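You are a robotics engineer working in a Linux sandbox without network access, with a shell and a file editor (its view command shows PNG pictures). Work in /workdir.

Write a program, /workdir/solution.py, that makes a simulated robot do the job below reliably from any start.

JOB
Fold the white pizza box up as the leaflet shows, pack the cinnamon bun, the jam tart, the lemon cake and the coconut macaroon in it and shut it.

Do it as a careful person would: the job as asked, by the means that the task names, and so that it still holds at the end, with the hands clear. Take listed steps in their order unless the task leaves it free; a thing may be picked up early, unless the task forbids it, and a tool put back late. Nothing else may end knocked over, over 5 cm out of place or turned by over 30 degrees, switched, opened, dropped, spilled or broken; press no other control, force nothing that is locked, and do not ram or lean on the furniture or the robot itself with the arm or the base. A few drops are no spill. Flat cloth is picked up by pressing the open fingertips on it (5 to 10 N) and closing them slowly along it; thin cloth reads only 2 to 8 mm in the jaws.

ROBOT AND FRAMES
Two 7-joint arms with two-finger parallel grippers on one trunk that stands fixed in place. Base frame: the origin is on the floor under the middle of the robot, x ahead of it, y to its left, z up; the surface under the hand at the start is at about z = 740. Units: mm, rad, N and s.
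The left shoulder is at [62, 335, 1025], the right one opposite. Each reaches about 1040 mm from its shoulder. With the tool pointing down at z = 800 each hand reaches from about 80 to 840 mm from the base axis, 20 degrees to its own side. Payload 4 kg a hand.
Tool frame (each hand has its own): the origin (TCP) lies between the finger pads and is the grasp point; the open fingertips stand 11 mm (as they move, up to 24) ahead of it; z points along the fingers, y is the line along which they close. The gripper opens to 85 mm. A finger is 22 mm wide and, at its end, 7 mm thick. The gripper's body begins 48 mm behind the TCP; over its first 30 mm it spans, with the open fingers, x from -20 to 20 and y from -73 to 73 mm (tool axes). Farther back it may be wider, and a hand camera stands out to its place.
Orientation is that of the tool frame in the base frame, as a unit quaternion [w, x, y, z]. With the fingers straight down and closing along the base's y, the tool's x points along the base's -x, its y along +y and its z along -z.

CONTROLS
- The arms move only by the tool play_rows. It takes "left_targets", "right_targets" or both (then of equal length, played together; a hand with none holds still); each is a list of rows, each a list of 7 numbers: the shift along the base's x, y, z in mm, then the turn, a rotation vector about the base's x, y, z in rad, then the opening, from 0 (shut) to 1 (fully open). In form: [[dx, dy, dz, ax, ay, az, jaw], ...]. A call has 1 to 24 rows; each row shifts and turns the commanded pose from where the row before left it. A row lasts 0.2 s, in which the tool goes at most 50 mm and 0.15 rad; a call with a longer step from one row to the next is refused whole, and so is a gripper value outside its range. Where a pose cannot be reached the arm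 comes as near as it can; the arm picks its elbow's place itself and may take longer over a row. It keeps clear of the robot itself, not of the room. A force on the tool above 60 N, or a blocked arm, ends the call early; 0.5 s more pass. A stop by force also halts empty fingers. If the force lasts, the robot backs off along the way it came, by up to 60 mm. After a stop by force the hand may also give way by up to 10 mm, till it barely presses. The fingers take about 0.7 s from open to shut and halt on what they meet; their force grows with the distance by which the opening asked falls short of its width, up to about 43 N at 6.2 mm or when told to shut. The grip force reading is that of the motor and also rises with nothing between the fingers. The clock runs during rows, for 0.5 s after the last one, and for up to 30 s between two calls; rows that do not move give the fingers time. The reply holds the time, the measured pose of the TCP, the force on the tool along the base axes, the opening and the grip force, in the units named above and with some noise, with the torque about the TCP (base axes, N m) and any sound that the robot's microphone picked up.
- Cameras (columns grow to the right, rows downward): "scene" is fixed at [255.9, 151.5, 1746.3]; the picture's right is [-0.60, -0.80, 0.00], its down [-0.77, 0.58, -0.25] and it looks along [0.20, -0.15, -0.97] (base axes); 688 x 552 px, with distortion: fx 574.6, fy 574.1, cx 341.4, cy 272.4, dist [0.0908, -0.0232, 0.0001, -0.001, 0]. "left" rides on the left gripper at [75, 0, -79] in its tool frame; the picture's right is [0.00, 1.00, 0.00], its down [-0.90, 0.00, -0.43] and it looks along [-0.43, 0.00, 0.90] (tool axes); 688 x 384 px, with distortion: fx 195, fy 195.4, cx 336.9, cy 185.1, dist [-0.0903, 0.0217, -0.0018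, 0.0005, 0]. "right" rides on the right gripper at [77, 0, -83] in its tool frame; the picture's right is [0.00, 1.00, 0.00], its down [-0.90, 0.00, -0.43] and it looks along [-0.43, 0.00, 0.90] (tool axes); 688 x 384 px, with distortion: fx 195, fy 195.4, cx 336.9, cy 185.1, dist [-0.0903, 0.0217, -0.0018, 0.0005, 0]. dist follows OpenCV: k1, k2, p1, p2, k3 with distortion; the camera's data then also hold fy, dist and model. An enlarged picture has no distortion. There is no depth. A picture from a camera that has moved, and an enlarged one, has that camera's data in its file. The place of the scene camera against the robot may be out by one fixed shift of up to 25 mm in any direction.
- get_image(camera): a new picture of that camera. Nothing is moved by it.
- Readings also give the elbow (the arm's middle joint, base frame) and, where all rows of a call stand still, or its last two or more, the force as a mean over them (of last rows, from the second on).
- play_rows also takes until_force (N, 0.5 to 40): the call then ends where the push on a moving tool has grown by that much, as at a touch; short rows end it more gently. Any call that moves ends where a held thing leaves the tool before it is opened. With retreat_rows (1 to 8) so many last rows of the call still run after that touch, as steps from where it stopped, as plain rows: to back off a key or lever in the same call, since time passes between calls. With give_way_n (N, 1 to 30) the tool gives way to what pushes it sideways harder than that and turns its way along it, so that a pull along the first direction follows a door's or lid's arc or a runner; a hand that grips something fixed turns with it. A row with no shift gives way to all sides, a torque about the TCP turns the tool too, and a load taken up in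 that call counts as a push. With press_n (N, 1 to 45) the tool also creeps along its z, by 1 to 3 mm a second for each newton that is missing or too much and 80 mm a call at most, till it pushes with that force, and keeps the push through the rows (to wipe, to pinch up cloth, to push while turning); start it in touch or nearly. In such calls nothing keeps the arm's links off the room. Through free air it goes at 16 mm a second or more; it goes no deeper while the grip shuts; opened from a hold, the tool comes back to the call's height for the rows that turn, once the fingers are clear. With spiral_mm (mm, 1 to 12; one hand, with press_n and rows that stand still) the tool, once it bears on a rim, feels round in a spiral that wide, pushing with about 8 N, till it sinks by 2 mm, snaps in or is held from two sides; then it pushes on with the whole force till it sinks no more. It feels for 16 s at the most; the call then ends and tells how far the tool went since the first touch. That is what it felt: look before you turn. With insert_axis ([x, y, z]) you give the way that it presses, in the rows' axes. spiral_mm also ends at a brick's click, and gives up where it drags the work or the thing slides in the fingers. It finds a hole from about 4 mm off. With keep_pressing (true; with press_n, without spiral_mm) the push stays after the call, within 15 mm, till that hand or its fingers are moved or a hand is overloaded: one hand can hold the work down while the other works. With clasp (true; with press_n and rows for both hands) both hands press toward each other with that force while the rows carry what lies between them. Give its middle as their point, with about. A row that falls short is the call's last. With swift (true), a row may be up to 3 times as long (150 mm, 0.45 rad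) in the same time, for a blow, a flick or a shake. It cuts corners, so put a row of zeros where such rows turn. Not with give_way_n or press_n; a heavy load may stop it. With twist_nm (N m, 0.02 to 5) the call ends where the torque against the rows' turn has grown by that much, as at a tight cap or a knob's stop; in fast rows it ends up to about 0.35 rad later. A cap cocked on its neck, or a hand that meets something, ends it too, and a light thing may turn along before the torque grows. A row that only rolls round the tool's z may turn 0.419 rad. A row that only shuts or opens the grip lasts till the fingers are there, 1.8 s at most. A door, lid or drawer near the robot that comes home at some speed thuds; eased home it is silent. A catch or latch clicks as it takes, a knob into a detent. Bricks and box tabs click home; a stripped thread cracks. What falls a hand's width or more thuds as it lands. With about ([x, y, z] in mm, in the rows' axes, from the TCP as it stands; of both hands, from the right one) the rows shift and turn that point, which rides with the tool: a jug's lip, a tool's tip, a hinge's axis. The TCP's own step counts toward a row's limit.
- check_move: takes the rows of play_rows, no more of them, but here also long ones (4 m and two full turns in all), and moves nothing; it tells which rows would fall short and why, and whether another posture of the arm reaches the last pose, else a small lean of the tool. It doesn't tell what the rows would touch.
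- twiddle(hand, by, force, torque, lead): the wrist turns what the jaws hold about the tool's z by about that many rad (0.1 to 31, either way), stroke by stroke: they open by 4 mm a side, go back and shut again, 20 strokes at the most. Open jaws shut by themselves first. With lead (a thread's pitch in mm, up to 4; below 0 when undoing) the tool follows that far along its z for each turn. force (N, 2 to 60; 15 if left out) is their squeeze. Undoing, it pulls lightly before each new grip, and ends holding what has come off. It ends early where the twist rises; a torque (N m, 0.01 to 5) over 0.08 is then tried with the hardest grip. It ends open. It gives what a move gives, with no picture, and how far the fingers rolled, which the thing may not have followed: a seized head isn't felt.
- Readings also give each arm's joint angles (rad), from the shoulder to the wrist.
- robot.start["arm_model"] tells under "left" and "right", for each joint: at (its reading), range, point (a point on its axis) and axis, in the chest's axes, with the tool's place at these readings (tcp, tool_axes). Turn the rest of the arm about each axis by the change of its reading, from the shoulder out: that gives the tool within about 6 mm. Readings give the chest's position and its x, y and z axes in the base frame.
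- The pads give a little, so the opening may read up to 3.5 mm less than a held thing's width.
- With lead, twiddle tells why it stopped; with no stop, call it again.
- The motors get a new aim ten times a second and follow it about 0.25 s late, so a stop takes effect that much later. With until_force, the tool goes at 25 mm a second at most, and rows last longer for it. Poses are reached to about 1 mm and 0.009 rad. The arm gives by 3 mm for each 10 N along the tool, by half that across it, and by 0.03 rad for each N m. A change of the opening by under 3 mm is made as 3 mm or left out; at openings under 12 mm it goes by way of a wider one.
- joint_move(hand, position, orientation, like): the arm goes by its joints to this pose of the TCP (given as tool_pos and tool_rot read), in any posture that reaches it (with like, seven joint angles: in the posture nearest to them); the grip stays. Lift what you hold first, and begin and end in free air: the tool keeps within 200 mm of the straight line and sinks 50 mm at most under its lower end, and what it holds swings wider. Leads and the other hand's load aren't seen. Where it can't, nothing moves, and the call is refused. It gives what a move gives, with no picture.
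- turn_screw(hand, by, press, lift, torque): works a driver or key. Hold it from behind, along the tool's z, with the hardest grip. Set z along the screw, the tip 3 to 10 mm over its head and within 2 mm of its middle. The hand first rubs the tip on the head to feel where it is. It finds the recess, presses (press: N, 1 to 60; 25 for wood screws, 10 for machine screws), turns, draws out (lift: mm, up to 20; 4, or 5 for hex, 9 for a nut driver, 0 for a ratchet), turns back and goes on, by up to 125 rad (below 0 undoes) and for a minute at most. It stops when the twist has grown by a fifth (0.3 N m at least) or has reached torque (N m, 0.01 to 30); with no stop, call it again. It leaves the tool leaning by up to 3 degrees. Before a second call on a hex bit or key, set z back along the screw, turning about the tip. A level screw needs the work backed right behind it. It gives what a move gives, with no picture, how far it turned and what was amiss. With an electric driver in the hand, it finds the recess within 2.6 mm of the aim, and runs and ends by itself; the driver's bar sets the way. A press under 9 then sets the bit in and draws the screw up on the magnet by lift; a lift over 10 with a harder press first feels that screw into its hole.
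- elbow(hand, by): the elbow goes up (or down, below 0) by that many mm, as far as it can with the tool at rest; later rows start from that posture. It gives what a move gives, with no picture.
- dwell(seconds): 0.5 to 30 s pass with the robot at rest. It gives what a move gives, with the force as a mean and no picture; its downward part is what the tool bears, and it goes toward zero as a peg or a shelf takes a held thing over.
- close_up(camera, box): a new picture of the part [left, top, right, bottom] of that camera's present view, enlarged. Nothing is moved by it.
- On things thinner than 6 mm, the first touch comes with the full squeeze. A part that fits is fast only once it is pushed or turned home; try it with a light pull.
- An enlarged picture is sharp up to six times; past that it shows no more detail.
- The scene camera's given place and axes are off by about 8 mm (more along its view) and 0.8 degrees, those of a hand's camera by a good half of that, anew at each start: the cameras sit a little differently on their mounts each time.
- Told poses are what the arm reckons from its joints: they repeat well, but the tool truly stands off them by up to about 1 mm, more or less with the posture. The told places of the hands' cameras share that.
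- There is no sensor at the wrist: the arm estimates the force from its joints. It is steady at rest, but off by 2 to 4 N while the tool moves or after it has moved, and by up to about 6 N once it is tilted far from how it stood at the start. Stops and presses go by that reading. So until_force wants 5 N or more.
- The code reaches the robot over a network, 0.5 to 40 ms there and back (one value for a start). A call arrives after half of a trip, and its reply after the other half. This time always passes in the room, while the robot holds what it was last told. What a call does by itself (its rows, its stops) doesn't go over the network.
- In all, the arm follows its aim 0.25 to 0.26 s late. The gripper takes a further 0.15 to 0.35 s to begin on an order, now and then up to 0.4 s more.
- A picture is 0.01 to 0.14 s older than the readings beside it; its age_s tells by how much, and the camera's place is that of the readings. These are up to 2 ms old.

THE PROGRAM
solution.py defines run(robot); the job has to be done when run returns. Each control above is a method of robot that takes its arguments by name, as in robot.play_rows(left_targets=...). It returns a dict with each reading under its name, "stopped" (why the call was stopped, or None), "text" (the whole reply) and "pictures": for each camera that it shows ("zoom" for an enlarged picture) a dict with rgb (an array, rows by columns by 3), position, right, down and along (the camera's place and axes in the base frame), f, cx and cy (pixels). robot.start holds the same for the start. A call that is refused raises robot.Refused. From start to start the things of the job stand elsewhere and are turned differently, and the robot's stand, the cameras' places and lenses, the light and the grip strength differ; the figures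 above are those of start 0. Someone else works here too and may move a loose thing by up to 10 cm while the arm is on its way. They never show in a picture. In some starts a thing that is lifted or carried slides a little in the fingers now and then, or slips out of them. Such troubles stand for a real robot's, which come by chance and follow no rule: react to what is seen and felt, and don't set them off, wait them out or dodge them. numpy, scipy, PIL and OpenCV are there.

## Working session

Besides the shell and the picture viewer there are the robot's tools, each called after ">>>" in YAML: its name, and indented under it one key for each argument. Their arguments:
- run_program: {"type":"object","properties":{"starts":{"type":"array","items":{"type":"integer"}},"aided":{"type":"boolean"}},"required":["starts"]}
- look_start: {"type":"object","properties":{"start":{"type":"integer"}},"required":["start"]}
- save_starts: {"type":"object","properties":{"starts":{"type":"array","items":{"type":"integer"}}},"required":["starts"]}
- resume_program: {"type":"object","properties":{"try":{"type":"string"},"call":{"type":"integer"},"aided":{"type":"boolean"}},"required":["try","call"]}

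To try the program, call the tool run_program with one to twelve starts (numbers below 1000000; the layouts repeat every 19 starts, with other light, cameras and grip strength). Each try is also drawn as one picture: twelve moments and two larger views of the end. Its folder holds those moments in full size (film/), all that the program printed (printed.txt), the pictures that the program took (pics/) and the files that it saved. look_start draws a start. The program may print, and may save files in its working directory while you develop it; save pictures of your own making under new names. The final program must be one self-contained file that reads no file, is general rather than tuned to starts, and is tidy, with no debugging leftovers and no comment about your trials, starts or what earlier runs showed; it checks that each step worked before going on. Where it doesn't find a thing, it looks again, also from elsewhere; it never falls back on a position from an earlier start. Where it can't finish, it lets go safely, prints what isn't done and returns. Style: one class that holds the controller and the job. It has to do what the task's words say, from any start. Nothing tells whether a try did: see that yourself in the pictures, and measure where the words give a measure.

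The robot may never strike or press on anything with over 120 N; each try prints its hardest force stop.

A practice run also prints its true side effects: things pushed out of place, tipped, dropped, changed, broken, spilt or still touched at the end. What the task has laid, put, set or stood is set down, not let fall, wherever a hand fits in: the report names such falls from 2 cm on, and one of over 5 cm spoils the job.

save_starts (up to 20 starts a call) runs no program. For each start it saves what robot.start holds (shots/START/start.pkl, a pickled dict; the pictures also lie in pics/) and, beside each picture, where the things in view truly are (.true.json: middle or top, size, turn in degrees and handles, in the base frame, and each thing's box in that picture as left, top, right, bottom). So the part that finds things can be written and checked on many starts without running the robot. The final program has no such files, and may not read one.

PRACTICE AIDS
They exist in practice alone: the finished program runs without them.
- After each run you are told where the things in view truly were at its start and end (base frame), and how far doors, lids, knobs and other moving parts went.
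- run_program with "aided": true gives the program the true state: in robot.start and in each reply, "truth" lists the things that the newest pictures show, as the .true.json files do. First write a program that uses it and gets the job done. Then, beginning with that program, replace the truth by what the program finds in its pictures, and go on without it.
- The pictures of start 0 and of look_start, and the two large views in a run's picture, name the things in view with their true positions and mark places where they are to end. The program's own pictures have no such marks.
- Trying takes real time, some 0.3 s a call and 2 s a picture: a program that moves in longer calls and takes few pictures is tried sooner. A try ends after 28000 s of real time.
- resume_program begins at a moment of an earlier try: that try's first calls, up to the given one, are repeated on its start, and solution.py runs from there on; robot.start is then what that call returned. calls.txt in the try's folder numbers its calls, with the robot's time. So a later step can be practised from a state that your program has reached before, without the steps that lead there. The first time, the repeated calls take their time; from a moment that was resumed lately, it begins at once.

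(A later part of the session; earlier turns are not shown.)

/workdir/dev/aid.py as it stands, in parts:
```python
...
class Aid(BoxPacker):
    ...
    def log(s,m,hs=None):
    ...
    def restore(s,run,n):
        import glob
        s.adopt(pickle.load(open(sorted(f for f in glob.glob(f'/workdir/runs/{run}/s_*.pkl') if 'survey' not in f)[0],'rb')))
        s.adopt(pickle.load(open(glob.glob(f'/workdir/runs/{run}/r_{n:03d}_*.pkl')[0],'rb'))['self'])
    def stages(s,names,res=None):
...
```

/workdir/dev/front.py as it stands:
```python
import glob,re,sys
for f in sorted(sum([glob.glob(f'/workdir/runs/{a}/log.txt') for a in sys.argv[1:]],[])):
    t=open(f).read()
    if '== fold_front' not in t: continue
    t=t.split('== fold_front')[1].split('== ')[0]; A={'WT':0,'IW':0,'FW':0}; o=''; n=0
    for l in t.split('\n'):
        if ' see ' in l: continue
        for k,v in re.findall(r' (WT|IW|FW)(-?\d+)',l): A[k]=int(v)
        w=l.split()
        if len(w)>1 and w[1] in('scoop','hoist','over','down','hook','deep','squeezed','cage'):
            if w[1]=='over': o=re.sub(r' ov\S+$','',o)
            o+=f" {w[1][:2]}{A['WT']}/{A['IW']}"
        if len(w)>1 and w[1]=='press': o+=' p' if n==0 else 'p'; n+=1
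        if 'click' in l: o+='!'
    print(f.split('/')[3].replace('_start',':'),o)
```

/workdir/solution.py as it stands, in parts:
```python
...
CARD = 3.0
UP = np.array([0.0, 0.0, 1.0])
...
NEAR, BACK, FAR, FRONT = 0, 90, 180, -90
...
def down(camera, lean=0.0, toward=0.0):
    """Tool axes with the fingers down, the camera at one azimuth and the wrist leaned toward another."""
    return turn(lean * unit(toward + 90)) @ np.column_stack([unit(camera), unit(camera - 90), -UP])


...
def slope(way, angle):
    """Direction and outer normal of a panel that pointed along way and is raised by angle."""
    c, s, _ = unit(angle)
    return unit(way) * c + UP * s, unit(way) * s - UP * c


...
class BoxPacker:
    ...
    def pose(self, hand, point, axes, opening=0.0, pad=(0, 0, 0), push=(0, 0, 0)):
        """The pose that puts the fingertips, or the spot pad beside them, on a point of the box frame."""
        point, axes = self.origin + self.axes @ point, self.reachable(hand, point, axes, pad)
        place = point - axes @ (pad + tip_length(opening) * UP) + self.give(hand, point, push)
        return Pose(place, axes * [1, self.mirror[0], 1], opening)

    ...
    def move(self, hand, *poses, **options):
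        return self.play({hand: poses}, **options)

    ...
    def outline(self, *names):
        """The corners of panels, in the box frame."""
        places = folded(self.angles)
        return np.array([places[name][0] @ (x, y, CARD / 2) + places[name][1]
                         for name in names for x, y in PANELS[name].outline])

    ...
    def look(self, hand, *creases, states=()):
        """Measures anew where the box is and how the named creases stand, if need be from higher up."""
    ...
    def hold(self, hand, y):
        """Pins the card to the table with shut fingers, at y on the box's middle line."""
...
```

```bash
cd /workdir && cat src/p2_arm.py src/p5_fold.py
```

```text
class BoxPacker:
    """The controller and the job."""

    def __init__(self, robot):
        self.robot = robot
        self.state = robot.start
        self.aim = {hand: self.measured(hand) for hand in SHOULDER}
        self.mount = {hand: np.zeros(6) for hand in SHOULDER}
        self.fore, self.aft = 'left', 'right'
        self.box = None
        self.angles = {name: 0.0 for name, panel in PANELS.items() if panel.parent}
        self.holder = None
        self.clicks = 0
        self.room = None
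        self.burden = None
        self.pastries = {}

    # ---------------------------------------------------------------- arms

    @property
    def origin(self):
        return np.array([*self.box[:2], TABLE])

    @property
    def mirror(self):
        return np.array([1 if self.fore == 'left' else -1, 1, 1])

    @property
    def axes(self):
        return turn(self.box[2] * UP) * self.mirror

    def local(self, point):
        """A point of the base frame in the box frame."""
        return self.axes.T @ (point - self.origin)

    def call(self, control, **arguments):
        reply = getattr(self.robot, control)(**arguments)
        if 'left_tool_pos' in reply:
            self.state = reply
        self.clicks += sum(line.count('click') for line in reply['text'].split('\n') if 'heard' in line)
        return reply

    def wait(self, seconds):
        return self.call('dwell', seconds=seconds)

    def measured(self, hand):
        axes = Rotation.from_quat(np.roll(self.state[hand + '_tool_rot'], -1)).as_matrix()
        opening = float(np.clip(self.state[hand + '_opening'], 0, 85))
        return Pose(np.array(self.state[hand + '_tool_pos']), axes, opening)

    def tip(self, hand):
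        """The point between the fingertips, in the box frame."""
        place, axes, opening = self.measured(hand)
        return self.local(place + axes[:, 2] * tip_length(opening))

    def push(self, hand):
        """The force that the hand exerts, in box axes."""
        return -self.axes.T @ self.state[hand + '_force']

    def holds(self, hand):
        return self.state[hand + '_opening'] > 1.0 and self.state[hand + '_finger_force'] > 0.6

    def give(self, hand, place, push):
        """How far the springy arm has to be aimed past a place to exert a push there."""
        force = self.axes @ push
        out = unit(azimuth_of(place - SHOULDER[hand]))
        sag = 0.3 + ((place - SHOULDER[hand]) @ out / 920) ** 2
        return at_most(force * [0.8, 0.8, sag] + 0.22 * (force[2] * out + (force @ out) * UP), LONGEST_LEAD)

    def reachable(self, hand, point, axes, pad):
        """The tool axes in the base frame, twisted and leaned as far as the arm needs to get to a point."""
        arm, axes = self.origin + self.axes @ point - SHOULDER[hand], self.axes @ axes
        wound = azimuth_of(axes[:, 0]) - azimuth_of(arm)
        axes = turn((wound - np.clip(wound, -158, 158)) * axes[:, 2]) @ axes
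        for _ in range(80):
            span = np.linalg.norm(arm - axes @ (pad + (WRIST + 20) * UP))
            if REACH[0] <= span <= REACH[1]:
                break
            axes = turn(0.5 * np.sign(REACH[0] - span) * unit(azimuth_of(arm) + 90)) @ axes
        return axes

    def pose(self, hand, point, axes, opening=0.0, pad=(0, 0, 0), push=(0, 0, 0)):
        """The pose that puts the fingertips, or the spot pad beside them, on a point of the box frame."""
        point, axes = self.origin + self.axes @ point, self.reachable(hand, point, axes, pad)
        place = point - axes @ (pad + tip_length(opening) * UP) + self.give(hand, point, push)
        return Pose(place, axes * [1, self.mirror[0], 1], opening)

    @staticmethod
    def rows(last, poses, step, swing):
        """Rows that lead from the last pose through the others, each with the pose at which it ends."""
        rows = []
        for pose in poses:
            shift = pose.place - last.place
            spin = Rotation.from_matrix(pose.axes @ last.axes.T).as_rotvec(degrees=True)
            count = max(1, int(np.ceil(max(np.linalg.norm(shift) / step, np.linalg.norm(spin) / swing) - 1e-3)))
            row = [*(shift / count).tolist(), *np.radians(spin / count).tolist(), float(pose.opening / 85)]
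            for part in np.arange(1, count + 1) / count:
                rows.append((row, Pose(last.place + shift * part, turn(spin * part) @ last.axes, pose.opening)))
            last = pose
        return rows

    def play(self, paths, step=40.0, swing=8.0, laden=None, **options):
        """Moves the hands along their paths together. Tells whether they went all the way."""
        rows = {hand: self.rows(self.aim[hand], poses, step, swing) for hand, poses in paths.items()}
        count = max(map(len, rows.values()))
        for own in rows.values():
            row, pose = own[-1]
            own += [([0.0] * 6 + row[6:], pose)] * (count - len(own))
        for first in range(0, count, 24):
            part = {hand: own[first:first + 24] for hand, own in rows.items()}
            targets = {hand + '_targets': [row for row, _ in own] for hand, own in part.items()}
            reply = self.call('play_rows', **targets, **options)
            self.aim.update({hand: own[-1][1] for hand, own in part.items()})
            if not reply['stopped'] and 'out of reach' not in reply['text']:
                continue
            pinning = self.aim.get(self.holder)
            for hand in SHOULDER if 'now the measured one' in reply['text'] else paths:
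                self.aim[hand] = self.measured(hand)._replace(opening=self.aim[hand].opening)
            if self.holder and self.holder not in paths:
                self.move(self.holder, pinning, step=6)
                self.bear_down()
            if 'left the tool' in str(reply['stopped']):
                self.wait(1)
                if laden is None or self.holds(laden):
                    done = first + int(re.search(r'row (\d+)|$', reply['text']).group(1) or 1) - 1
                    rest = {hand: [pose for _, pose in own[done:]] for hand, own in rows.items()}
                    return self.play(rest, step, swing, laden, **options)
            return False
        return True

    def move(self, hand, *poses, **options):
        return self.play({hand: poses}, **options)

    def haul(self, hand, *poses, **options):
        """Moves a hand that holds something. Tells whether it got there with it."""
        return self.move(hand, *poses, laden=hand, **options) and self.holds(hand)

    def grip(self, hand, opening):
        self.move(hand, *[self.aim[hand]._replace(opening=opening)] * 3)

    def risen(self, hand, height):
        """The present pose with the fingertips at least so high over the table."""
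        place, axes, opening = self.aim[hand]
        return Pose(np.array([*place[:2], max(place[2], TABLE + tip_length(0) + height)]), axes, opening)

    def swing_to(self, hand, pose):
        """Goes to a pose by the joints, into the posture with the elbow up and the wrist unwound."""
        sign = 1 if hand == 'right' else -1
        heading = azimuth_of(pose.place - SHOULDER[hand])
        like = [sign * np.radians(heading), 0.6, 0.0, 1.4, 0.0, 1.1, sign * np.radians(twist(hand, *pose[:2]))]
        self.call('joint_move', hand=hand, position=pose.place.tolist(), like=[float(q) for q in like],
                  orientation=np.roll(Rotation.from_matrix(pose.axes).as_quat(), 1).tolist())
        self.aim[hand] = pose._replace(opening=self.aim[hand].opening)

    def bear_down(self):
        """Makes the hand that pins the card press on it, unless it already does."""
        for _ in range(2):
            if self.push(self.holder)[2] > -22:
                self.trim({self.holder: -28 * UP})

    def trim(self, pushes):
        """Corrects the hands' aims so that they exert the given pushes."""
        paths = {}
        for hand, push in pushes.items():
            place = self.measured(hand).place
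            lead = self.aim[hand].place + self.give(hand, place, push - self.push(hand)) - place
            paths[hand] = [self.aim[hand]._replace(place=place + at_most(lead, LONGEST_LEAD))]
        self.play(paths, step=5)

    # ---------------------------------------------------------------- handling the card

    def retire(self, *hands):
        """Takes hands up and away to their own sides."""
        height = max(self.outline(*PANELS)[:, 2].max() + 35, 130)
        self.play({hand: [self.risen(hand, height), lookout(hand, -30, 200)] for hand in hands})

    def hold(self, hand, y):
        """Pins the card to the table with shut fingers, at y on the box's middle line."""
        if self.holder == hand and np.linalg.norm(self.tip(hand)[:2] - (0, y)) < 10:
            self.bear_down()
            return
        self.let_go()
        way = FRONT if hand == self.fore else BACK
        axes = down(way, 24, way)
        other = self.aft if hand == self.fore else self.fore
        if not self.holds(other) and (self.tip(other)[1] - y) * np.sign(way) > -160:
            self.move(other, self.risen(other, 90), self.pose(other, (0, y, 130) - 170 * unit(way), down(FAR)))
        self.move(hand, self.risen(hand, 90), self.pose(hand, (0, y, 110), axes))
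        self.look(hand)
        self.move(hand, self.pose(hand, (0, y, 85), axes), self.pose(hand, (0, y, 14), axes), step=25)
        self.holder = hand
        self.move(hand, self.pose(hand, (0, y, 6.5), axes, push=-28 * UP), step=6)
        self.trim({hand: -28 * UP})
        self.log('hold', [hand])

    def let_go(self):
        """Lifts the hand that pins the card."""
        if self.holder:
            hand, self.holder = self.holder, None
            here = self.aim[hand]._replace(place=self.measured(hand).place)
            self.move(hand, *[here._replace(place=here.place + z * UP) for z in (0, 5, 15, 100)], step=25)

    def lift_edge(self, hand, name, y, force, lean):
        """Raises a lying panel by pushing on its cut edge with the pad of an open finger and dragging that up."""
        panel = PANELS[name]
        out, opening = unit(panel.way), 66
        hinge = np.array([panel.hinge[0], y, 0])
        axes = down(BACK if panel.way in (NEAR, FAR) else FAR, lean, panel.way)
        pad = np.array([0, opening / 2 * np.sign(axes[:, 1] @ out), 0])

        def at(radius, height, push=(0, 0, 0)):
            return self.pose(hand, hinge + radius * out + height * UP, axes, opening, pad, push)

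        radius, gap, _ = panel.length * unit(max(self.angles[name], 0))
        height = max(gap - 5, 0)
        ground = -5 * UP * (height == 0)
        self.move(hand, self.risen(hand, 80), at(radius + 8, 80), at(radius + 8, height + 8))
        self.move(hand, at(radius + 8, height, ground), at(radius, height, ground),
                  at(radius - 2, height, ground - 8 * out), step=4)
        for _ in range(2):
            ground[2] = min(ground[2], self.push(hand)[2]) if height == 0 else self.push(hand)[2]
            self.trim({hand: ground - force * out, self.holder: force / 4 * out - 32 * UP})
        self.log('push')
        reached, trace = 0.0, ''
        for _ in range(20):
            contact = self.tip(hand) + axes @ pad - hinge
            edge = contact + (gap - height) * UP
            angle = azimuth_of((edge @ out, edge[2]))
            along, under = slope(panel.way, angle)
            pressure = -self.push(hand) @ along
            trace += f' |{angle:.0f} r{edge @ along:.0f} N{pressure:.0f} T{-self.push(hand) @ under:.0f}'
            if pressure < 0.35 * force or edge @ along < panel.length - 12:
                break
            reached = angle
            if angle > 55:
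                break
            step = self.give(hand, self.aim[hand].place, 0.7 * (pressure - force) * along)
            step -= self.axes @ slope(panel.way, angle + 3)[1] * (4 if angle < 22 else 7)
            self.move(hand, self.aim[hand]._replace(place=self.aim[hand].place + step), step=3)
        self.say(trace)
        pinned = self.aim[self.holder]
        eased = self.measured(self.holder).place + self.give(self.holder, pinned.place, -28 * UP)
        self.play({hand: [at(contact @ out, contact[2] + 3), at(panel.length + 14, contact[2] + 15)],
                   self.holder: [pinned._replace(place=eased)]}, step=15)
        self.angles[name] = max(self.angles[name], (0.5 if name == 'inner' else 0.6) * reached - 9)
        self.look(hand)

    def bend(self, hand, name, y, top):
        """Pushes a lifted side panel over to the angle top and keeps it there till the crease has set."""
        panel, start = PANELS[name], min(self.angles[name], 75)
        out, hinge = unit(panel.way), np.array([panel.hinge[0], y, CARD / 2])
        axes = down(BACK, 26, BACK)
        corners = np.array([(x, side * y, -z) for x in (-8, 8) for side in (1, -1)
                            for y, z in ((5.5, 0), (11, 6.5), (12.5, 11))]) @ axes.T

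        def at(angle, force, off=(0, 0, 0)):
            along, under = slope(panel.way, angle)
            if angle < 95:
                point = hinge + panel.length * along + CARD / 2 * under + 12.5 * out
                point[2] = max(point[2] - 15, 5)
                return self.pose(hand, point + off, axes, push=-force * out)
            corner = corners[np.argmin(corners @ under)] * [1, 0, 1]
            return self.pose(hand, hinge + (panel.length - 8) * along + CARD / 2 * under - corner, axes,
                             push=-force * under)

        self.move(hand, self.risen(hand, 55), at(start, 0, 12 * out + 45 * UP), at(start, 0, 9 * out))
        if self.move(hand, *[at(angle, 5) for angle in np.linspace(start, 90, 5)], step=15, until_force=25):
            self.move(hand, *[at(angle, 5) for angle in np.linspace(105, top, 5)], step=15)
            self.log('bent', [hand])
            self.wait(5)
            self.move(hand, *[at(angle, 0) for angle in np.linspace(top, 0.6 * top - 15, 5)], step=20)
            self.angles[name] = 0.57 * top
        self.move(hand, self.pose(hand, self.tip(hand) + 6 * out, axes))

    def turn_ear(self, hand, name, top):
        """Sweeps a shut hand round an ear's upright hinge till the ear is turned in by top."""
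        panel = PANELS[name]
        side, end = name[1], unit(panel.way)[1]
        hinge = np.array([side * 77, panel.hinge[1], 8])
        axes = down(panel.way)

        def at(angle, rise=0):
            c, s, _ = unit(angle)
            along, behind = np.array([-side * s, end * c, 0]), np.array([side * c, end * s, 0])
            finger = max(11 * abs(s) + 5.5 * abs(c), 7 * abs(s) + 22 * abs(c))
            return self.pose(hand, hinge + 40 * along + (CARD / 2 + finger) * behind + rise * UP, axes)

        start = self.angles[name] - 22
        behind_ear = self.move(hand, self.risen(hand, 75), at(start, 70), at(start, 10))
        if behind_ear and self.move(hand, *map(at, np.linspace(start, top, 13)), step=20):
            self.log('ear')
            self.wait(5)
            self.move(hand, *map(at, np.linspace(top, 75, 7)), at(75, 70), step=25)

    def end_pose(self, hand, name, chain, lean, opening=0.0):
        """The grip on the panel at one end of the blank, with the wall that carries it raised by chain."""
        panel = PANELS[name]
        root = np.array([0, np.sign(panel.hinge[1]) * 81.6, CARD / 2])
        radius = abs(panel.hinge[1]) - 81.6 + min(chain / 10, 1)
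        point = root + radius * slope(panel.way, chain)[0] + 16 * slope(panel.way, 90 - lean)[0]
        return self.pose(hand, point, down(FAR, lean, panel.way), opening)

    def scoop(self, hand, name):
        """Slips one finger under the lifted panel at an end of the blank and pinches that panel."""
        panel = PANELS[name]
        out, hinge = unit(panel.way), np.array([*panel.hinge, 0])
        axes = down(FAR, 30, panel.way)

        def at(radius, height, opening):
            pad = (0, np.sign(axes[:, 1] @ out) * opening / 2, 0)
            return self.pose(hand, hinge + radius * out + height * UP, axes, opening, pad)

        start = panel.length + 12
        self.move(hand, self.risen(hand, 55), *[at(start, 50, 36)] * 2, at(start, 6, 36), step=25)
        self.move(hand, at(panel.length - 14, 7, 36), at(20, 10, 36), at(16, 12, 28), at(13, 13, 20), at(11, 14, 12),
                  *[self.end_pose(hand, name, 0, 30)] * 4, step=9)
        self.log('scoop', [hand])

    def pinch_from_above(self, hand, name):
        """Pinches the panel at an end of the blank where it already stands up."""
        panel = PANELS[name]
        above = self.pose(hand, (*panel.hinge, 75) + 27 * unit(panel.way), down(FAR, 20, panel.way), 44)
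        self.move(hand, above, above, self.end_pose(hand, name, 0, 20, 44), step=25)
        self.grip(hand, 0)
        self.log('pinch', [hand])

    def spots(self, places, x, y):
        """Where a point of the box frame is with the box at each of many places, as complex numbers."""
        return places[:, :2] @ (1, 1j) + complex(self.mirror[0] * x, y) * np.exp(1j * np.radians(places[:, 2]))

    def lack(self, places, x, y, need):
        """By how much the free room round that point falls short of the need."""
        cell = (self.spots(places, x, y) - complex(*CHART_LOW)) / CHART_PITCH
        return np.maximum(need - ndimage.map_coordinates(self.room, [cell.real, cell.imag], order=1), 0)

    def best_place(self, stages):
        """The place for the box where weighted stages of work have room and are in easy reach."""
        square = 180 * round(self.box[2] / 180)
        places = np.stack(np.meshgrid(self.box[0] + np.arange(-200, 201, 10), self.box[1] + np.arange(-300, 301, 10),
                                      square + np.arange(-30, 31, 3.0)), -1).reshape(-1, 3)
        places = np.vstack([self.box, places])

        cost = 0.004 * np.sum((places - self.box) ** 2, 1) + 3 * (places[:, 2] - square) ** 2
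        middle = [(x, y) for x in (-76, 0, 76) for y in range(-80, 290, 60)]
        for x, y in middle + both_halves([(114, 182), (114, 261), (56, 325)]):
            cost += 4 * self.lack(places, x, y, 15) ** 2 + self.lack((places + self.box) / 2, x, y, 0) ** 2
        for weight, spaces, reaches in stages:
            cost += 8 * weight * sum(self.lack(places, *space) ** 2 for space in spaces)
            for hand, x, y in reaches:
                span = abs(self.spots(places, x, y) - complex(*SHOULDER[hand][:2]))
                cost += weight * (0.05 * (span - span.clip(340, 600)) ** 2 + (span - span.clip(285, 685)) ** 2)
        return places[np.argmin(cost) if cost[0] - cost.min() > 150 else 0]

    def straddle(self, hand, wall, axes):
        """Lowers the open fingers on both sides of a spot of a wall."""
        self.move(hand, *[self.pose(hand, (*wall, z), axes, 40) for z in (75, 75, 22)], step=25)

    def draw_box(self, hand, wall, axes, opening, target):
        """Takes the box by a spot of a wall and draws it over the table toward a place."""
        self.straddle(hand, wall, axes)
        self.grip(hand, opening)
        grip, path = self.aim[hand], []
        for part in np.linspace(0, 1, 7):
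            x, y, yaw = part * (target - self.box)
            rotation = turn(yaw * UP)
            path.append(Pose(self.origin + (x, y, 0) + rotation @ (grip.place - self.origin),
                             rotation @ grip.axes, opening))
        self.haul(hand, *path, step=15, swing=3)
        done = np.argmin([np.linalg.norm(pose.place - self.aim[hand].place) for pose in path]) / 6
        self.log(f'slid {self.box} {target}', [hand])
        self.box = self.box + done * (target - self.box)
        self.grip(hand, 40)

    def slide_box(self, hand, wall, camera, opening, target):
        """Slides the box to a place and checks that it is there."""
        for _ in range(3):
            if np.linalg.norm((target - self.box) * (1, 1, 3)) < 15:
                return
            self.let_go()
            self.retire(*set(SHOULDER) - {hand})
            self.draw_box(hand, wall, down(camera), opening, target)
            self.inspect(hand, 2 * wall[1] if camera == BACK else -20, camera)

    def pull_free(self, side, target):
        """Holds down what lies on the blank and draws the blank out from under it by a raised side."""
        x, y, _ = self.local(self.burden)
        above = self.pose(self.aft, (x, y, 130), down(FAR))
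        self.move(self.aft, self.risen(self.aft, 130), above)
        self.move(self.aft, self.pose(self.aft, (x, y, 2), down(FAR), push=-14 * UP), step=12)
        self.log('burden', [self.aft])
        self.let_go()
        self.draw_box(self.fore, (side * 76.5, -25), down(FRONT, 20, FRONT), 0, target)
        self.move(self.aft, above, step=20)
        self.retire(self.fore)
        self.inspect(self.aft, 150, FAR)
```

```bash
cd /workdir && cat dev/aid.py dev/e1.py dev/mk.sh dev/lg.py; ls runs | tail -30
```

```text
# ================= dev aid
import pickle, time, traceback
np.set_printoptions(precision=1,suppress=True,linewidth=200)
TN={'front':'front wall','top':'wall top','inner':'inner wall','back':'back wall','lid':'lid','flap':'lid flap'}
SH={'front':'FW','top':'WT','inner':'IW','back':'BW','lid':'LID','flap':'FL'}
for sd,w in((1,'right'),(-1,'left')):
    for k,n,h in(('side','side','S'),('front ear','front ear','FE'),('back ear','back ear','BE'),('wing','lid wing','W')):
        TN[k,sd]=w+' '+n; SH[k,sd]='nf'[sd<0]+h
def wrapped(a): return (a+180)%360-180
class Aid(BoxPacker):
    def __init__(s,robot):
        s.n=0; s.T={}; s.f=open('log.txt','w'); s.t0=time.time(); s.pre={}; s.k=0
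        if 'left_tool_pos' not in robot.start: robot.start.update(robot.dwell(seconds=.5))
        super().__init__(robot); s.note(robot.start)
    def note(s,r):
        if not(s.n and r.get('pictures') and s.pictured): s.fresh=set()
        s.pictured=bool(r.get('pictures'))
        for t in r.get('truth',[]): s.T[t['name']]=t; s.fresh.add(t['name'])
    def call(s,name,**k):
        s.n+=1
        try: r=super().call(name,**k)
        except Exception as e: s.say('   !! refused',name,str(e)[:200]); raise
        s.note(r)
        ex=[l for l in r['text'].split('\n') if not l.startswith(('left_','right_','chest','time_s','stops so far')) and 'of its own' not in l and 'joints allow' not in l and l!='taken']
        if ex: s.say('   !',s.n,name,[f.name for f in traceback.extract_stack()[-6:-1] if f.name not in('play','move','wrap')],str(ex)[:260])
        return r
    def say(s,*a): print(*a,file=s.f,flush=True)
    def tname(s,k): return 'white pizza box '+TN[k if s.fore=='left' or isinstance(k,str) else (k[0],-k[1])]
    def tang(s,fresh=False): return {k:s.T[s.tname(k)]['now'] for k in TN if s.tname(k) in (s.fresh if fresh else s.T)}
    def tbox(s):
        b=s.T['white pizza box']; A={**s.angles,**s.tang()}; F=folded(A); m=1 if s.fore=='left' else -1
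        P=[(0,0)];Q=[b['centre'][:2]]
        for k in s.tang(True):
            R,t=F[k]; pn=PANELS[k]
            if k in('front','back',('side',1),('side',-1),'lid','flap','top','inner') and (pn.parent=='floor' or pn.parent in s.tang(True)):
                P.append((R@[*pn.hinge,1.5]+t)[:2]*[m,1]); Q.append(s.T[s.tname(k)]['pivot'][:2])
        P=np.array(P)@[1,1j];Q=np.array(Q)@[1,1j]
        z=((Q-Q.mean())*np.conj(P-P.mean())).sum()+3300*np.exp(1j*np.radians(b['yaw'])); z/=abs(z); c=Q.mean()-z*P.mean()
        return np.array([c.real,c.imag,np.degrees(np.angle(z))%360])
    def log(s,m,hs=None):
        o=f"{s.n} {m} "
        for h in (SHOULDER if hs is None else hs):
            o+=f"{h[0]}{s.tip(h)} P{s.push(h).round().astype(int)}"+(f" w{s.state[h+'_opening']:.1f}/{s.state[h+'_finger_force']:.1f} " if s.state[h+'_opening']>.2 else ' ')
        if 'white pizza box' in s.T:
            b=s.tbox(); A=s.tang(True); d=s.axes.T@[*(b-s.box)[:2],0]; tl=s.T['white pizza box']['tilt']
            o+=f"box({d[0]:.1f},{d[1]:.1f},{wrapped(b[2]-s.box[2]):.1f}{f' tilt{tl}' if tl else ''}) "
            ch={k:v for k,v in A.items() if abs(v-s.pre.get(k,0))>1.4}; s.pre.update(ch)
            o+=' '.join(f'{SH[k]}{v:.0f}' for k,v in ch.items())
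        s.say(o)
    def view_of(s,hand,pic,tools):
        s.k+=1; tag='/'.join(f.name for f in traceback.extract_stack()[-8:-2] if f.name not in('run','stages','<listcomp>','<module>','wrap'))
        d={k:v for k,v in pic.items() if k!='rgb'}; d['png']=cv2.imencode('.png',pic['rgb'])[1]
        d.update(hand=hand,tag=tag,n=s.n,fore=s.fore,tools={h:tuple(v) for h,v in tools.items()},box=None if s.box is None else s.box.copy(),angles=dict(s.angles),mount={h:v.copy() for h,v in s.mount.items()})
        if 'white pizza box' in s.T: d.update(tbox=s.tbox(),tang=s.tang(),fresh=list(s.tang(True)),T={k:v for k,v in s.T.items() if not k.startswith('white pizza box ')})
        d['self']=s.snapshot(('room',))
        pickle.dump(d,open(f'r_{s.n:03d}_{hand[0]}.pkl','wb'))
        return dict(super().view_of(hand,pic,tools),n=s.n)
    def settle(s,views,creases=(),states=()):
        t=time.process_time(); b0=s.box; pickle.dump(([v['n'] for v in views],creases,states),open(f'q_{s.n:03d}.pkl','wb'))
        ok=super().settle(views,creases,states); who=[f.name for f in traceback.extract_stack()[-5:-1] if f.name not in('look','inspect')][-1]
        o=f"{s.n} see {who} {'' if ok else 'NOT-OK '}{s.share(views):.2f} mv{np.linalg.norm((s.box-b0)[:2]):.0f} "+' '.join(f'{SH[k]}={s.angles[k]:.0f}' for k in creases)
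        if 'white pizza box' in s.T:
            b=s.tbox(); d=s.axes.T@[*(s.box-b)[:2],0]; dy=wrapped(s.box[2]-b[2]); A=s.tang(True)
            if 'top' in A and 'inner' in A: A['inner']+=A['top']-s.angles['top']; A['top']=s.angles['top']
            o+=f" err({d[0]:.1f},{d[1]:.1f},{dy:.1f}) "+' '.join(f'{SH[k]}{s.angles[k]-v:+.0f}' for k,v in A.items() if abs(s.angles[k]-v)>(1.5 if k in creases else 4))
            bad=np.linalg.norm(d)>4 or abs(dy)>1.5 or any(abs(s.angles[k]-A[k])>7 for k in creases if k in A) or not ok
            if bad: o+=' BAD'
            if bad and s.cheat and 'white pizza box' in s.fresh:
                s.box=s.box+(b-s.box)*[1,1,0]-[0,0,dy]; s.angles=dict(s.angles); s.angles.update(A); ok=True
        s.say(o); return ok
    cheat=False
    def seen(s,p,place,score,how):
        s.say(f"{s.n} {how} {p.name} {score:.2f} {s.local(place)[:2]}"+(f" err{s.axes.T[:2]@(place-s.T[p.name]['centre'])}" if p.name in s.fresh else ''))
    def snapshot(s,skip=()):
        d={k:v for k,v in s.__dict__.items() if k not in('robot','f','state','t0')+skip}
        d['aim']={h:tuple(a) for h,a in s.aim.items()}; d['pastries']={p.name:v for p,v in s.pastries.items()}; return d
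    def adopt(s,d):
        s.__dict__.update(d); s.aim={h:Pose(*v) for h,v in s.aim.items()}; s.pastries={p:s.pastries[p.name] for p in PASTRIES if p.name in s.pastries}
    def restore(s,run,n):
        import glob
        s.adopt(pickle.load(open(sorted(f for f in glob.glob(f'/workdir/runs/{run}/s_*.pkl') if 'survey' not in f)[0],'rb')))
        s.adopt(pickle.load(open(glob.glob(f'/workdir/runs/{run}/r_{n:03d}_*.pkl')[0],'rb'))['self'])
    def stages(s,names,res=None):
        import glob
        if s.state['time_s']>0.01 and res:
            s.adopt(pickle.load(open(glob.glob(f'/workdir/runs/{res}/s_{names[0]}.pkl')[0],'rb')))
        try:
            for n in names:
                pickle.dump(s.snapshot(),open(f's_{n}.pkl','wb'))
                s.say(f'== {n} call {s.n} t {s.state["time_s"]}'); getattr(s,n)()
        except Exception as e:
            s.say('FAILED',repr(e) if isinstance(e,JobFailed) else traceback.format_exc())
        s.say('real',round(time.time()-s.t0),'sim',s.state['time_s'])
class Truth(Aid):
    cheat=True
ALL=['survey','fold_sides','fold_ears','fold_front','fold_back','fold_lid','pack_all','shut']
class D(Aid):
    def probe(s,hand,name,y,force=11.5,lean=12,skew=0,roll=0,opening=56,top=13,follow=0,hold=3,press=5):
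        panel=PANELS[name]; out=unit(panel.way); hinge=np.array([panel.hinge[0],y,0]); cam=BACK
        axes=turn(roll*out)@down(cam+skew,lean,panel.way); sg=np.sign(unit(cam-90)@out); pad=np.array([0,opening/2*sg,0])
        at=lambda r,h,push=(0,0,0): s.pose(hand,hinge+r*out+h*UP,axes,opening,pad,push)
        def corner():
            p,a,o=s.measured(hand); yv=s.axes.T@a[:,1]; return s.tip(hand)+yv*np.sign(yv@out)*o/2-hinge
        def st():
            s.call('get_image',camera=hand); A=s.tang(True).get(name)
            if A is None: s.call('get_image',camera=s.holder); A=s.tang(True).get(name,np.nan)
            al,un=slope(panel.way,A); c=corner()-1.5*UP
            return A,f"|{A:.1f} d{panel.length-c@al:.1f} h{1.5-c@un:.1f} N{-s.push(hand)@al:.0f} T{-s.push(hand)@un:.0f} "
        L=panel.length; g=-press*UP
        s.move(hand,at(L+8,25),at(L+8,8)); s.move(hand,at(L+8,0,g),at(L,0,g),at(L-2,0,g-8*out),step=4)
        for _ in range(2):
            g[2]=min(g[2],s.push(hand)[2]); s.trim({hand:g-force*out,s.holder:force/4*out-32*UP})
        m=s.axes.T@s.measured(hand).axes
        A,tr=st(); tr=f"F{force} L{lean} s{skew} r{roll} o{opening} {-np.degrees([m[:,0]@out,m[2,0],m[:,2]@out])} "+tr
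        for i in range(14):
            c=corner(); ang=azimuth_of((c@out,c[2])); al,un=slope(panel.way,ang); pr=-s.push(hand)@al
            if pr<.35*force or c@al<L-16 or A>top-2: break
            step=s.give(hand,s.aim[hand].place,.7*(pr-force)*al)-s.axes@slope(panel.way,ang+3)[1]*4
            s.move(hand,s.aim[hand]._replace(place=s.aim[hand].place+step),step=3); A,t=st(); tr+=t
        if hold and pr>.35*force: s.wait(hold); tr+='W'+st()[1]
        s.say(tr); c=corner(); pinned=s.aim[s.holder]
        eased=s.measured(s.holder).place+s.give(s.holder,pinned.place,-28*UP)
        s.play({hand:[at(c@out,c[2]+3),at(L+14,c[2]+15)],s.holder:[pinned._replace(place=eased)]},step=15)
    def exp(s):
        for k in (dict(lean=6,opening=66),dict(lean=7),dict(lean=12,opening=80),dict(),dict(lean=15,opening=80),dict(lean=18),dict(lean=10),dict(lean=8,opening=45)):
            s.hold(s.fore,168); s.probe('right',('wing',1),203,top=1,hold=0,**k); s.say(s.state['right_joint angles'][5]); s.look('right')
def run(robot):
    s=D(robot); s.restore('059_start76',384); s.look('right'); s.stages(['exp'])
#!/bin/bash
cd /workdir; cat src/p[0-6]*.py > dev/sol.py; cat dev/sol.py dev/aid.py dev/e1.py > solution.py; python3 dev/mock.py
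import sys,glob,re
a=sys.argv[1:]; runs=sorted(glob.glob('/workdir/runs/*')); n=runs[-1].split('/')[-1][:3]
if a and a[0].startswith('@'): n=a.pop(0)[1:]
pat=a[0] if a else '.'
for d in glob.glob(f'/workdir/runs/{n}'+('' if 'start' in n else '*')):
    print('#####',d.split('/')[-1]); on=len(a)<2
    for l in open(d+'/log.txt'):
        if l.startswith('==') and len(a)>1: on=bool(re.search(a[1],l))
        if on and re.search(pat,l): print(re.sub(r'\[ +','[',re.sub(' +',' ',l.rstrip())).replace('. ',' ').replace(' ]',']'))
048_start74
049_start73
050_start73
051_start18
052_start18
053_start18
054_start45
055_start18
056_start73
057_start45
058_start18
059_start45
059_start73
059_start76
059_start77
059_start78
059_start81
059_start82
059_start84
059_start88
059_start90
059_start94
060_start45
060_start88
061_start45
061_start78
061_start88
062_start84
063_start76
064_start76
```

```bash
cd /workdir && python3 dev/lg.py @059_start73 . fold_front; python3 dev/lg.py @059_start90 . fold_front; python3 dev/front.py '048_*' '04[0-7]_*'
```

```text
##### 059_start73
== fold_front call 217 t 369.9
220 see take_end 0.70 mv0 err(-0.2,-0.8,0.2)
224 push l[0.9 -155 6.1] P[0 11 -10] w57.1/5.5 r[-0.6 29.7 6.1] P[1 -3 -33] box(0.4,0.9,-0.3) fS88 fFE86
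 |0 r45 N11 T-9 |0 r45 N11 T-2 |4 r45 N11 T0 |9 r45 N10 T1 |15 r45 N12 T0 |20 r45 N11 T2 |26 r45 N11 T3 |35 r45 N11 T4 |46 r46 N13 T6 |57 r47 N13 T5
236 see lift_edge 0.68 mv2 err(-0.1,-0.2,0.3) IW+5
238 scoop l[0.9 -138.8 15.9] P[0 -6 -1] w2.7/35.5 box(0.1,0.0,-0.3) FW9 WT14 IW35
239 hoist l[1.2 -79.7 71.2] P[2 7 9] w2.7/35.3 box(0.6,-0.4,0.2 tilt3) FW91 WT-0 IW-3 BW3 nFE91 fFE90
246 see raise_front 0.71 mv2 FW=46 IW=14 err(-0.7,-1.1,-0.3) FW-4 IW+7
249 over l[0.5 -62.9 51.3] P[0 1 -9] box(0.8,1.2,0.4) WT46 IW65 BW0 nFE94
250 down l[0.4 -43 35.4] P[1 1 -4] box(0.8,1.2,0.4) WT52 IW73
255 see crease_inner 0.74 mv1 FW=50 IW=22 err(-0.5,-0.0,0.0) FW-2
258 hook l[0.1 -67.9 62.1] P[0 5 -2] w46.2/0.7 box(0.5,0.0,-0.0) WT28 IW41 nFE92 fFE92
259 roll l[1 -62.6 45.3] P[1 6 -1] w43.9/1.6 box(0.5,0.1,-0.0) WT38 IW52 fFE90
260 roll l[-0.3 -68.6 33.8] P[0 8 -9] w29.6/5.6 box(0.4,0.0,-0.1) WT51 IW81 nFE93 fFE96
261 roll l[-0.5 -72.5 29.9] P[0 8 -12] w22.1/8.4 box(0.4,0.1,-0.1) IW99 nS86 fFE93
262 deep l[-1.5 -73.1 16.4] P[0 6 -9] w21.1/5.7 box(0.4,0.1,-0.1) WT53 IW108 nFE91 fFE91
265 squeezed l[-1.1 -78.7 12.9] P[2 6 -4] w9.9/7.9 box(0.4,0.2,-0.1) WT58 IW120 nS88
267 cage l[-44.6 -79 11.3] P[-1 4 -2] w9.2/21.9 box(0.4,0.2,-0.1)
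270 press l[-44.5 -76.3 11.3] P[1 0 -2] w9.2/22.3 r[45 -87.7 56] P[-1 4 -16] box(0.1,3.3,0.2) WT60
271 press l[-44.5 -76.3 11.3] P[1 -1 -2] w9.2/22.2 r[45.1 -87.7 55.9] P[-1 5 -27] box(0.1,3.3,0.2)
272 press l[-44.5 -76.3 11.3] P[1 -1 -1] w9.2/22.5 r[45.1 -87.7 55.9] P[0 6 -33] box(0.1,3.3,0.2)
273 press l[-44.4 -73.5 11.1] P[0 -5 -11] w10.5/26.6 r[50.2 -87.3 43.9] P[-3 9 -14] box(-5.0,8.8,4.3)
274 press l[-44.4 -73.5 11.1] P[1 -5 -22] w10.5/26.2 r[50.1 -87.4 43.7] P[-2 10 -18] box(-5.1,8.8,4.3)
275 press l[-44.4 -73.5 10.7] P[1 -5 -29] w10.5/26.0 r[50.4 -88.1 43.1] P[-2 11 -19] box(-5.1,8.8,4.3)
276 press l[-44.5 -73.5 1.9] P[4 -9 -23] w11.2/18.0 r[50.5 -88.1 42.6] P[-1 11 -21] box(-5.1,8.8,4.3) IW118
282 see fold_front NOT-OK 0.08 mv0 FW=50 err(-44.8,-7.7,-0.1) FW-23 IW-48 BAD
284 see fold_front NOT-OK 0.13 mv0 FW=50 err(-44.8,-5.9,-0.3) FW-23 IW-48 BAD
286 see fold_front NOT-OK 0.00 mv0 FW=50 err(-114.2,40.2,-0.2) FW-23 IW-49 nS-5 BAD
288 see fold_front NOT-OK 0.05 mv0 FW=50 err(26.6,37.3,-0.4) FW-23 IW-50 nFE-4 BAD
FAILED JobFailed('the box is not to be seen')
real 832 sim 500.6
##### 059_start90
== fold_front call 233 t 417.0
236 see take_end 0.76 mv0 err(-0.3,0.5,-0.1)
240 push l[-0 -155.2 6.1] P[-1 12 -9] w58.5/5.5 r[2.2 34.1 6.4] P[1 -3 -31] box(0.3,-0.5,0.1) fS89 fFE87
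 |0 r45 N12 T-9 |0 r45 N11 T-4 |4 r46 N10 T-0 |9 r45 N12 T0 |15 r46 N9 T2 |20 r46 N11 T1 |25 r46 N11 T1 |34 r46 N13 T5 |45 r47 N12 T4 |56 r48 N11 T4
252 see lift_edge 0.76 mv0 err(-0.2,0.3,-0.2)
254 scoop l[-0.4 -139.4 16.4] P[2 -3 -4] w3.1/23.7 box(0.1,0.4,0.1) FW8 WT18 IW33
255 hoist l[0.5 -78.9 71.9] P[-1 6 6] w2.7/23.5 box(0.6,0.8,0.5 tilt3) FW90 WT1 IW-2 BW3 nS90 nFE90 fFE90
262 see raise_front 0.72 mv1 FW=50 IW=10 err(-0.1,-0.2,-0.1)
265 over l[-0.2 -63.7 50.4] P[2 0 -12] box(0.2,0.4,0.2) WT71 IW36 BW0
266 down l[0.4 -44.2 34.6] P[2 -1 -6] box(0.2,0.5,0.2) WT85 IW39
271 see crease_inner 0.75 mv1 FW=53 IW=20 err(-0.1,0.3,-0.2) FW+2 IW-3
274 hook l[-0.6 -68.6 62.7] P[0 3 -4] w46.4/0.3 box(0.2,0.0,0.1) WT49 IW20
275 roll l[-0.5 -62.6 46.7] P[1 5 -4] w43.7/1.0 box(0.2,-0.1,0.1) WT61 IW23
276 roll l[-1.2 -68.2 34] P[-2 5 -8] w30.0/3.4 box(0.2,-0.0,0.1) WT91 IW36
277 roll l[-1.8 -72.4 29.3] P[0 6 -10] w21.1/7.9 box(0.2,-0.0,0.1) WT98 IW50
278 deep l[-2.4 -72 19.1] P[-2 4 -12] w22.2/5.5 box(0.2,-0.0,0.1) IW58
281 squeezed l[-2.6 -73.6 18.7] P[-1 -1 -10] w20.3/24.9 box(0.2,0.1,0.1) WT94 IW66
283 cage l[-42.9 -76.1 14.9] P[-4 1 -5] w14.8/24.7 box(0.2,-0.0,0.1) WT73 IW98
285 cage l[-45.3 -78.3 23.4] P[-1 2 -2] w10.1/11.0 box(0.2,0.0,0.1) WT69 IW109
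 ! 288 play_rows ['run', 'stages', 'fold_front', 'press_tabs'] ['heard: click, click']
288 press l[-45.6 -77.3 22.7] P[1 0 -1] w9.8/9.4 r[47.9 -78.8 55] P[1 -2 -15] box(-0.2,1.2,-0.3) WT81 IW100
289 press l[-45.6 -77.3 22.7] P[1 0 -1] w9.8/9.9 r[47.6 -77.9 54] P[1 -3 -24] box(-0.2,1.2,-0.3)
295 see fold_front 0.86 mv1 err(-0.3,-0.8,-0.0)
299 slid [524.7 -196.6 181.8] [534.7 -106.6 183] l[-12 -167 19.4] P[0 -1 -1] w9.8/18.4 box(-11.7,-88.4,0.9) WT83 IW98
302 see slide_box 0.89 mv0 err(-0.5,-0.6,0.0)
040:12  sc12/40 ho0/-1 ov16/79 do16/115 ho4/68 de32/126 sq56/122 ca58/122 pp!pp
040:15  sc15/38 ho3/-5 ov42/47 do44/78 ho22/48 de46/111 sq58/121 ca58/121 ppp!p
042:1  sc10/45 ho-1/1 ov52/51 do76/51 ho44/27 de97/61 sq87/77 ca70/109! pp
042:12  sc11/41 ho-2/0 ov48/74 do48/81 ho25/46 de42/117 sq57/122 ca55/122 pp!pp
042:14  sc10/42 ho-1/0 ov58/51 do73/51 ho41/27 de98/59 sq93/68 ca72/101! pp
042:15  sc9/44 ho-2/0 ov44/52 do39/84 ho21/49 de41/109 sq56/122 ca58/122 pp!pp
042:16  sc8/46 ho-2/3 ov56/51 do72/51 ho41/27 de97/59 sq93/67 ca73/100
042:18  sc10/44 ho-1/-1 ov17/34 do48/27 ho26/20 de98/58 sq93/68 ca71/109 ppppp
042:3  sc11/40 ho-1/-1 ov60/48 do73/51 ho41/26 de97/60 sq94/66 ca70/105! pp
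042:8  sc8/47 ho-1/1 ov47/53 do52/76 ho29/43 de49/114 sq56/122 ca58/122 ppppp ho34/72 de50/112 sq58/121 ca56/121ppppp ho14/74 de31/141 sq28/138 ca24/129ppppp
045:14  sc13/39 ho-1/-1 ov50/69 do54/75 ho30/43 de53/108 sq59/120 ca59/120 pp!pp
045:18  sc15/38 ho0/-3 ov81/46 do81/49 ho45/29 de98/59 sq94/66 ca71/109 pp!pp
045:38  sc11/39 ho-4/2 ov48/62 do56/69 ho31/38 de62/103 sq62/118 ca59/121 pp!pp
045:40  sc14/37 ho-2/0 ov52/53 do69/55 ho39/29 de94/66 sq72/108 ca78/103! pp
045:43  sc20/32 ho1/-5 ov81/38 do85/40 ho49/22 de98/58 sq95/65 ca78/90
045:44  sc11/44 ho-2/2 ov66/52 do68/62 ho39/33 de92/68 sq70/109 ca70/109! pp
045:45  sc14/38 ho-2/1 ov58/63 do62/71 ho34/39 de63/100 sq63/117 ca60/120 pp!pp
045:47  sc11/44 ho-2/2 ov59/48 do76/51 ho43/26 de96/64 sq71/109 ca79/102! pp
045:49  sc12/42 ho-3/4 ov52/51 do76/51 ho43/27 de97/62 sq90/72 ca69/109! pp
045:8  sc15/40 ho0/0 ov48/48 do55/77 ho30/43 de52/110 sq57/121 ca59/121 ppp!pp
047:43  ho49/22 de98/59 sq95/65 ca74/97 ca70/108 p ca77/103!pp
048:18  sc13/41 ho-1/-2 ov46/67 do60/67 ho33/38 de78/90 sq69/111 ca66/114 pppppp ca74/106pppppp!
048:45  sc14/37 ho-2/0 ov60/46 do76/46 ho43/25 de97/60 sq93/68 ca77/92 ca71/110! pp
048:47  sc14/38 ho-2/0 ov67/53 do73/59 ho41/31 de97/62 sq90/73 ca71/103! pp
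048:49  sc13/38 ho-2/-1 ov70/41 do80/44 ho48/23 de98/59 sq96/64 ca78/91 ca74/97 pppppp ca77/104!pp
048:60  sc11/41 ho-4/2 ov62/51 do73/54 ho42/29 de97/59 sq93/68 ca75/95 ca70/110! pp
048:61  sc11/40 ho-4/2 ov54/64 do61/68 ho34/38 de77/85 sq70/110 ca68/112 pp!pp
048:67  sc18/33 ho1/-3 ov61/41 do80/41 ho47/20 de97/59 sq95/65 ca78/90 ca71/109 p!pp
048:70  sc12/39 ho-2/0 ov60/46 do77/46 ho44/24 de97/59 sq95/65 ca85/80 ca80/87 ho55/45 de85/78 sq74/98 ca69/109! pp
048:72  sc19/35 ho1/-1 ov77/33 do91/40 ho52/21 de96/61 sq92/68 ca84/81 ca80/87 ho56/47 de89/72! sq81/99 ca81/99 p
048:74  sc14/39 ho0/-3 ov71/50 do73/54 ho42/29 de98/58 sq96/64 ca74/98 ca80/101! pp
```

```bash
cd /workdir && grep -n "def crease_inner" -A26 src_035/p6_job.py | head -40; cat > dev/e1.py <<'E'
class D(Aid):
    def exp(s):
        h=s.fore
        at=lambda y,z,force=0: s.pose(h,(0,y,z),down(FAR),push=-force*UP)
        def over(angle,r):
            along,under=slope(FRONT,90+angle)
            return s.pose(h,(0,-88,50.6)+r*along+CARD/2*under,down(FAR),push=-min(angle,13)*under)
        s.hold(s.aft,30)
        outside=s.outline('front','inner')[:,1].min()-18
        sweep=[(-93-52*c,max(53*q-2,4)) for c,q,_ in map(unit,np.linspace(min(s.angles['front'],55),55,3))]
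        s.move(h,at(outside,115),at(outside,sweep[0][1]),step=25)
        s.move(h,*[at(y,z) for y,z in sweep+[(-95,48)]],step=10); s.log('up',[h])
        for a,r in((0,12),(15,13),(30,15),(45,18),(60,21),(75,25),(85,29)):
            s.move(h,over(a,r),step=6); s.log(f'ov{a}',[h])
        s.move(h,at(-45,55,5),at(-43,45,5),at(-46,38,6),step=6); s.log('down',[h])
def run(robot):
    s=D(robot); s.restore('059_start73',246); s.angles.update(front=48.,inner=10.); s.look('left'); s.stages(['exp'])
E
cat src/p[0-6]*.py dev/aid.py dev/e1.py > solution.py; ls runs/059_start73/r_24*; sed -n 244,250p runs/059_start73/calls.txt | cut -c1-150
```

```text
104:    def crease_inner(self):
105-        """Pushes the front wall upright and the inner wall over the ears."""
106-        def at(y, z, force=0):
107-            return self.pose(self.fore, (0, y, z), down(FAR), push=-force * UP)
108-
109-        self.move(self.fore, at(-155, 115), at(-155, 45), step=25)
110-        self.move(self.fore, at(-125, 42), at(-95, 48), at(-85, 66), at(-68, 76), at(-52, 70), at(-42, 57), step=10)
111-        self.log('over', [self.fore])
112-        self.move(self.fore, at(-43, 45, 5), at(-46, 38, 6), step=6)
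113-        self.log('down', [self.fore])
114-        self.wait(5)
115-        self.move(self.fore, at(-46, 58), at(-70, 80), at(-100, 90), at(-130, 110), step=15)
116-        self.angles.update(front=54, inner=55)
117-        self.inspect(self.fore, -120, FAR, 'front', 'inner')
118-
119-    def roll_inner(self):
120-        """With one finger against the front wall, hooks the inner wall down with the other and squeezes."""
121-        hand = self.fore
122-
123-        def at(y, z, lean, opening):
124-            axes = down(FAR, lean, FRONT)
125-            return self.pose(hand, (0, y, z), axes, opening, (0, -np.sign(axes[1, 1]) * opening / 2, 0))
126-
127-        self.move(hand, *[at(-185, 100, 0, 85)] * 3, at(-150, 60, 55, 85), at(-135, 36, 55, 85), step=30)
128-        self.move(hand, at(-107, 35, 55, 85), at(-95, 42, 55, 85), at(-82, 44, 55, 85), step=8)
129-        self.move(hand, *[at(-82, 44, 55, opening) for opening in (77, 69, 61, 53, 46, 46)])
130-        self.log('hook', [hand])
runs/059_start73/r_245_l.pkl
runs/059_start73/r_246_r.pkl
244 415.1 s play_rows
245 415.4 s get_image
246 415.7 s get_image
247 420.3 s play_rows
248 422.6 s play_rows
249 426.1 s play_rows
250 428.3 s play_rows
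```

>>> resume_program:
  try: "059_start73"
  call: 246
  aided: true

```text
start 73: the program ran to its end; ended at 429 s after 12 calls; force stops 0; side effects: cake box is still touched; cake box inner is still touched; picture: runs/065_start73/film.png
truly, at the start (base frame, mm): white pizza box middle [328.0, -187.0, 741.0], turned -154.0 degrees; cinnamon bun middle [423.0, 121.0, 759.0], turned 115.0 degrees; white pizza box inside top [328.0, -188.0, 743.0], turned -154.0 degrees; jam tart middle [387.0, 197.0, 759.0], turned -165.0 degrees; lemon cake middle [347.0, 85.0, 760.0], turned -85.0 degrees; coconut macaroon middle [311.0, 161.0, 761.0], turned -5.0 degrees; white pizza box left lid wing middle [501.0, -337.0, 741.0], turned to 0.0 degrees (shut 90.0, open 0.0); white pizza box lid middle [418.0, -373.0, 741.0], turned to 0.0 degrees (shut 90.0, open 0.0); white pizza box left back ear middle [465.0, -238.0, 741.0], turned to 0.0 degrees (shut 90.0, open 0.0); white pizza box lid flap middle [460.0, -460.0, 741.0], turned to 0.0 degrees (shut 90.0, open 0.0); white pizza box back wall middle [374.0, -282.0, 741.0], turned to -0.0 degrees (shut 90.0, open 0.0); white pizza box right lid wing middle [337.0, -416.0, 741.0], turned to 0.0 degrees (shut 90.0, open 0.0); white pizza box left side middle [419.0, -143.0, 741.0], turned to -0.0 degrees (shut 90.0, open 0.0); white pizza box right back ear middle [283.0, -326.0, 741.0], turned to 0.0 degrees (shut 90.0, open 0.0); small cake board middle [367.0, 141.0, 744.0], turned -65.0 degrees; small red t-shirt middle [673.0, -551.0, 772.0], its own corners (two of the hem, then the upper outer ends) [[594.0, -555.0, 741.0], [666.0, -547.0, 741.0], [722.0, -649.0, 741.0], [618.0,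 -474.0, 741.0]], the middle of its top edge [757.0, -573.0, 745.0], 20% lying open
truly, at the end (base frame, mm): white pizza box middle [420.0, -154.0, 741.0], turned -176.0 degrees; cinnamon bun middle [423.0, 121.0, 759.0], turned 115.0 degrees; white pizza box inside top [421.0, -155.0, 743.0], turned -176.0 degrees; jam tart middle [387.0, 197.0, 759.0], turned -165.0 degrees; lemon cake middle [347.0, 85.0, 760.0], turned -85.0 degrees; coconut macaroon middle [311.0, 161.0, 761.0], turned -5.0 degrees; white pizza box inner wall middle [417.0, -99.0, 780.0], turned to 58.2 degrees (shut 90.0, open 0.0); white pizza box wall top middle [415.0, -76.0, 792.0], turned to 63.9 degrees (shut 90.0, open 0.0); white pizza box front wall middle [415.0, -73.0, 766.0], turned to 90.5 degrees (shut 90.0, open 0.0); white pizza box left back ear middle [475.0, -224.0, 767.0], turned to 99.7 degrees (shut 90.0, open 0.0); white pizza box right back ear middle [374.0, -230.0, 768.0], turned to 100.9 degrees (shut 90.0, open 0.0); white pizza box left front ear middle [463.0, -73.0, 767.0], turned to 91.4 degrees (shut 90.0, open 0.0); white pizza box right front ear middle [367.0, -81.0, 768.0], turned to 94.1 degrees (shut 90.0, open 0.0); white pizza box back wall middle [427.0, -260.0, 742.0], turned to 0.2 degrees (shut 90.0, open 0.0); white pizza box left side middle [498.0, -149.0, 766.0], turned to 87.8 degrees (shut 90.0, open 0.0); white pizza box right side middle [343.0, -159.0, 766.0], turned to 86.3 degrees (shut 90.0, open 0.0)
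truly, parts that move: white pizza box left lid wing turns from 90 (shut) to 0 (open) degrees: 0 at the start, 0 to 0 on the way, 0 at the end; white pizza box lid turns from 90 (shut) to 0 (open) degrees: 0 at the start, -0.1 to 0.1 on the way, -0 at the end; white pizza box left back ear turns from 90 (shut) to 0 (open) degrees: 0 at the start, -74.8 to 170.1 on the way, 99.7 at the end; white pizza box lid flap turns from 90 (shut) to 0 (open) degrees: 0 at the start, 0 to 0 on the way, 0 at the end; white pizza box back wall turns from 90 (shut) to 0 (open) degrees: -0 at the start, -0.3 to 3.4 on the way, 0.2 at the end; white pizza box right lid wing turns from 90 (shut) to 0 (open) degrees: 0 at the start, 0 to 0.1 on the way, 0.1 at the end; white pizza box left side turns from 90 (shut) to 0 (open) degrees: -0 at the start, -0 to 159.7 on the way, 87.8 at the end; white pizza box right back ear turns from 90 (shut) to 0 (open) degrees: 0 at the start, -60.4 to 171.9 on the way, 100.9 at the end
```

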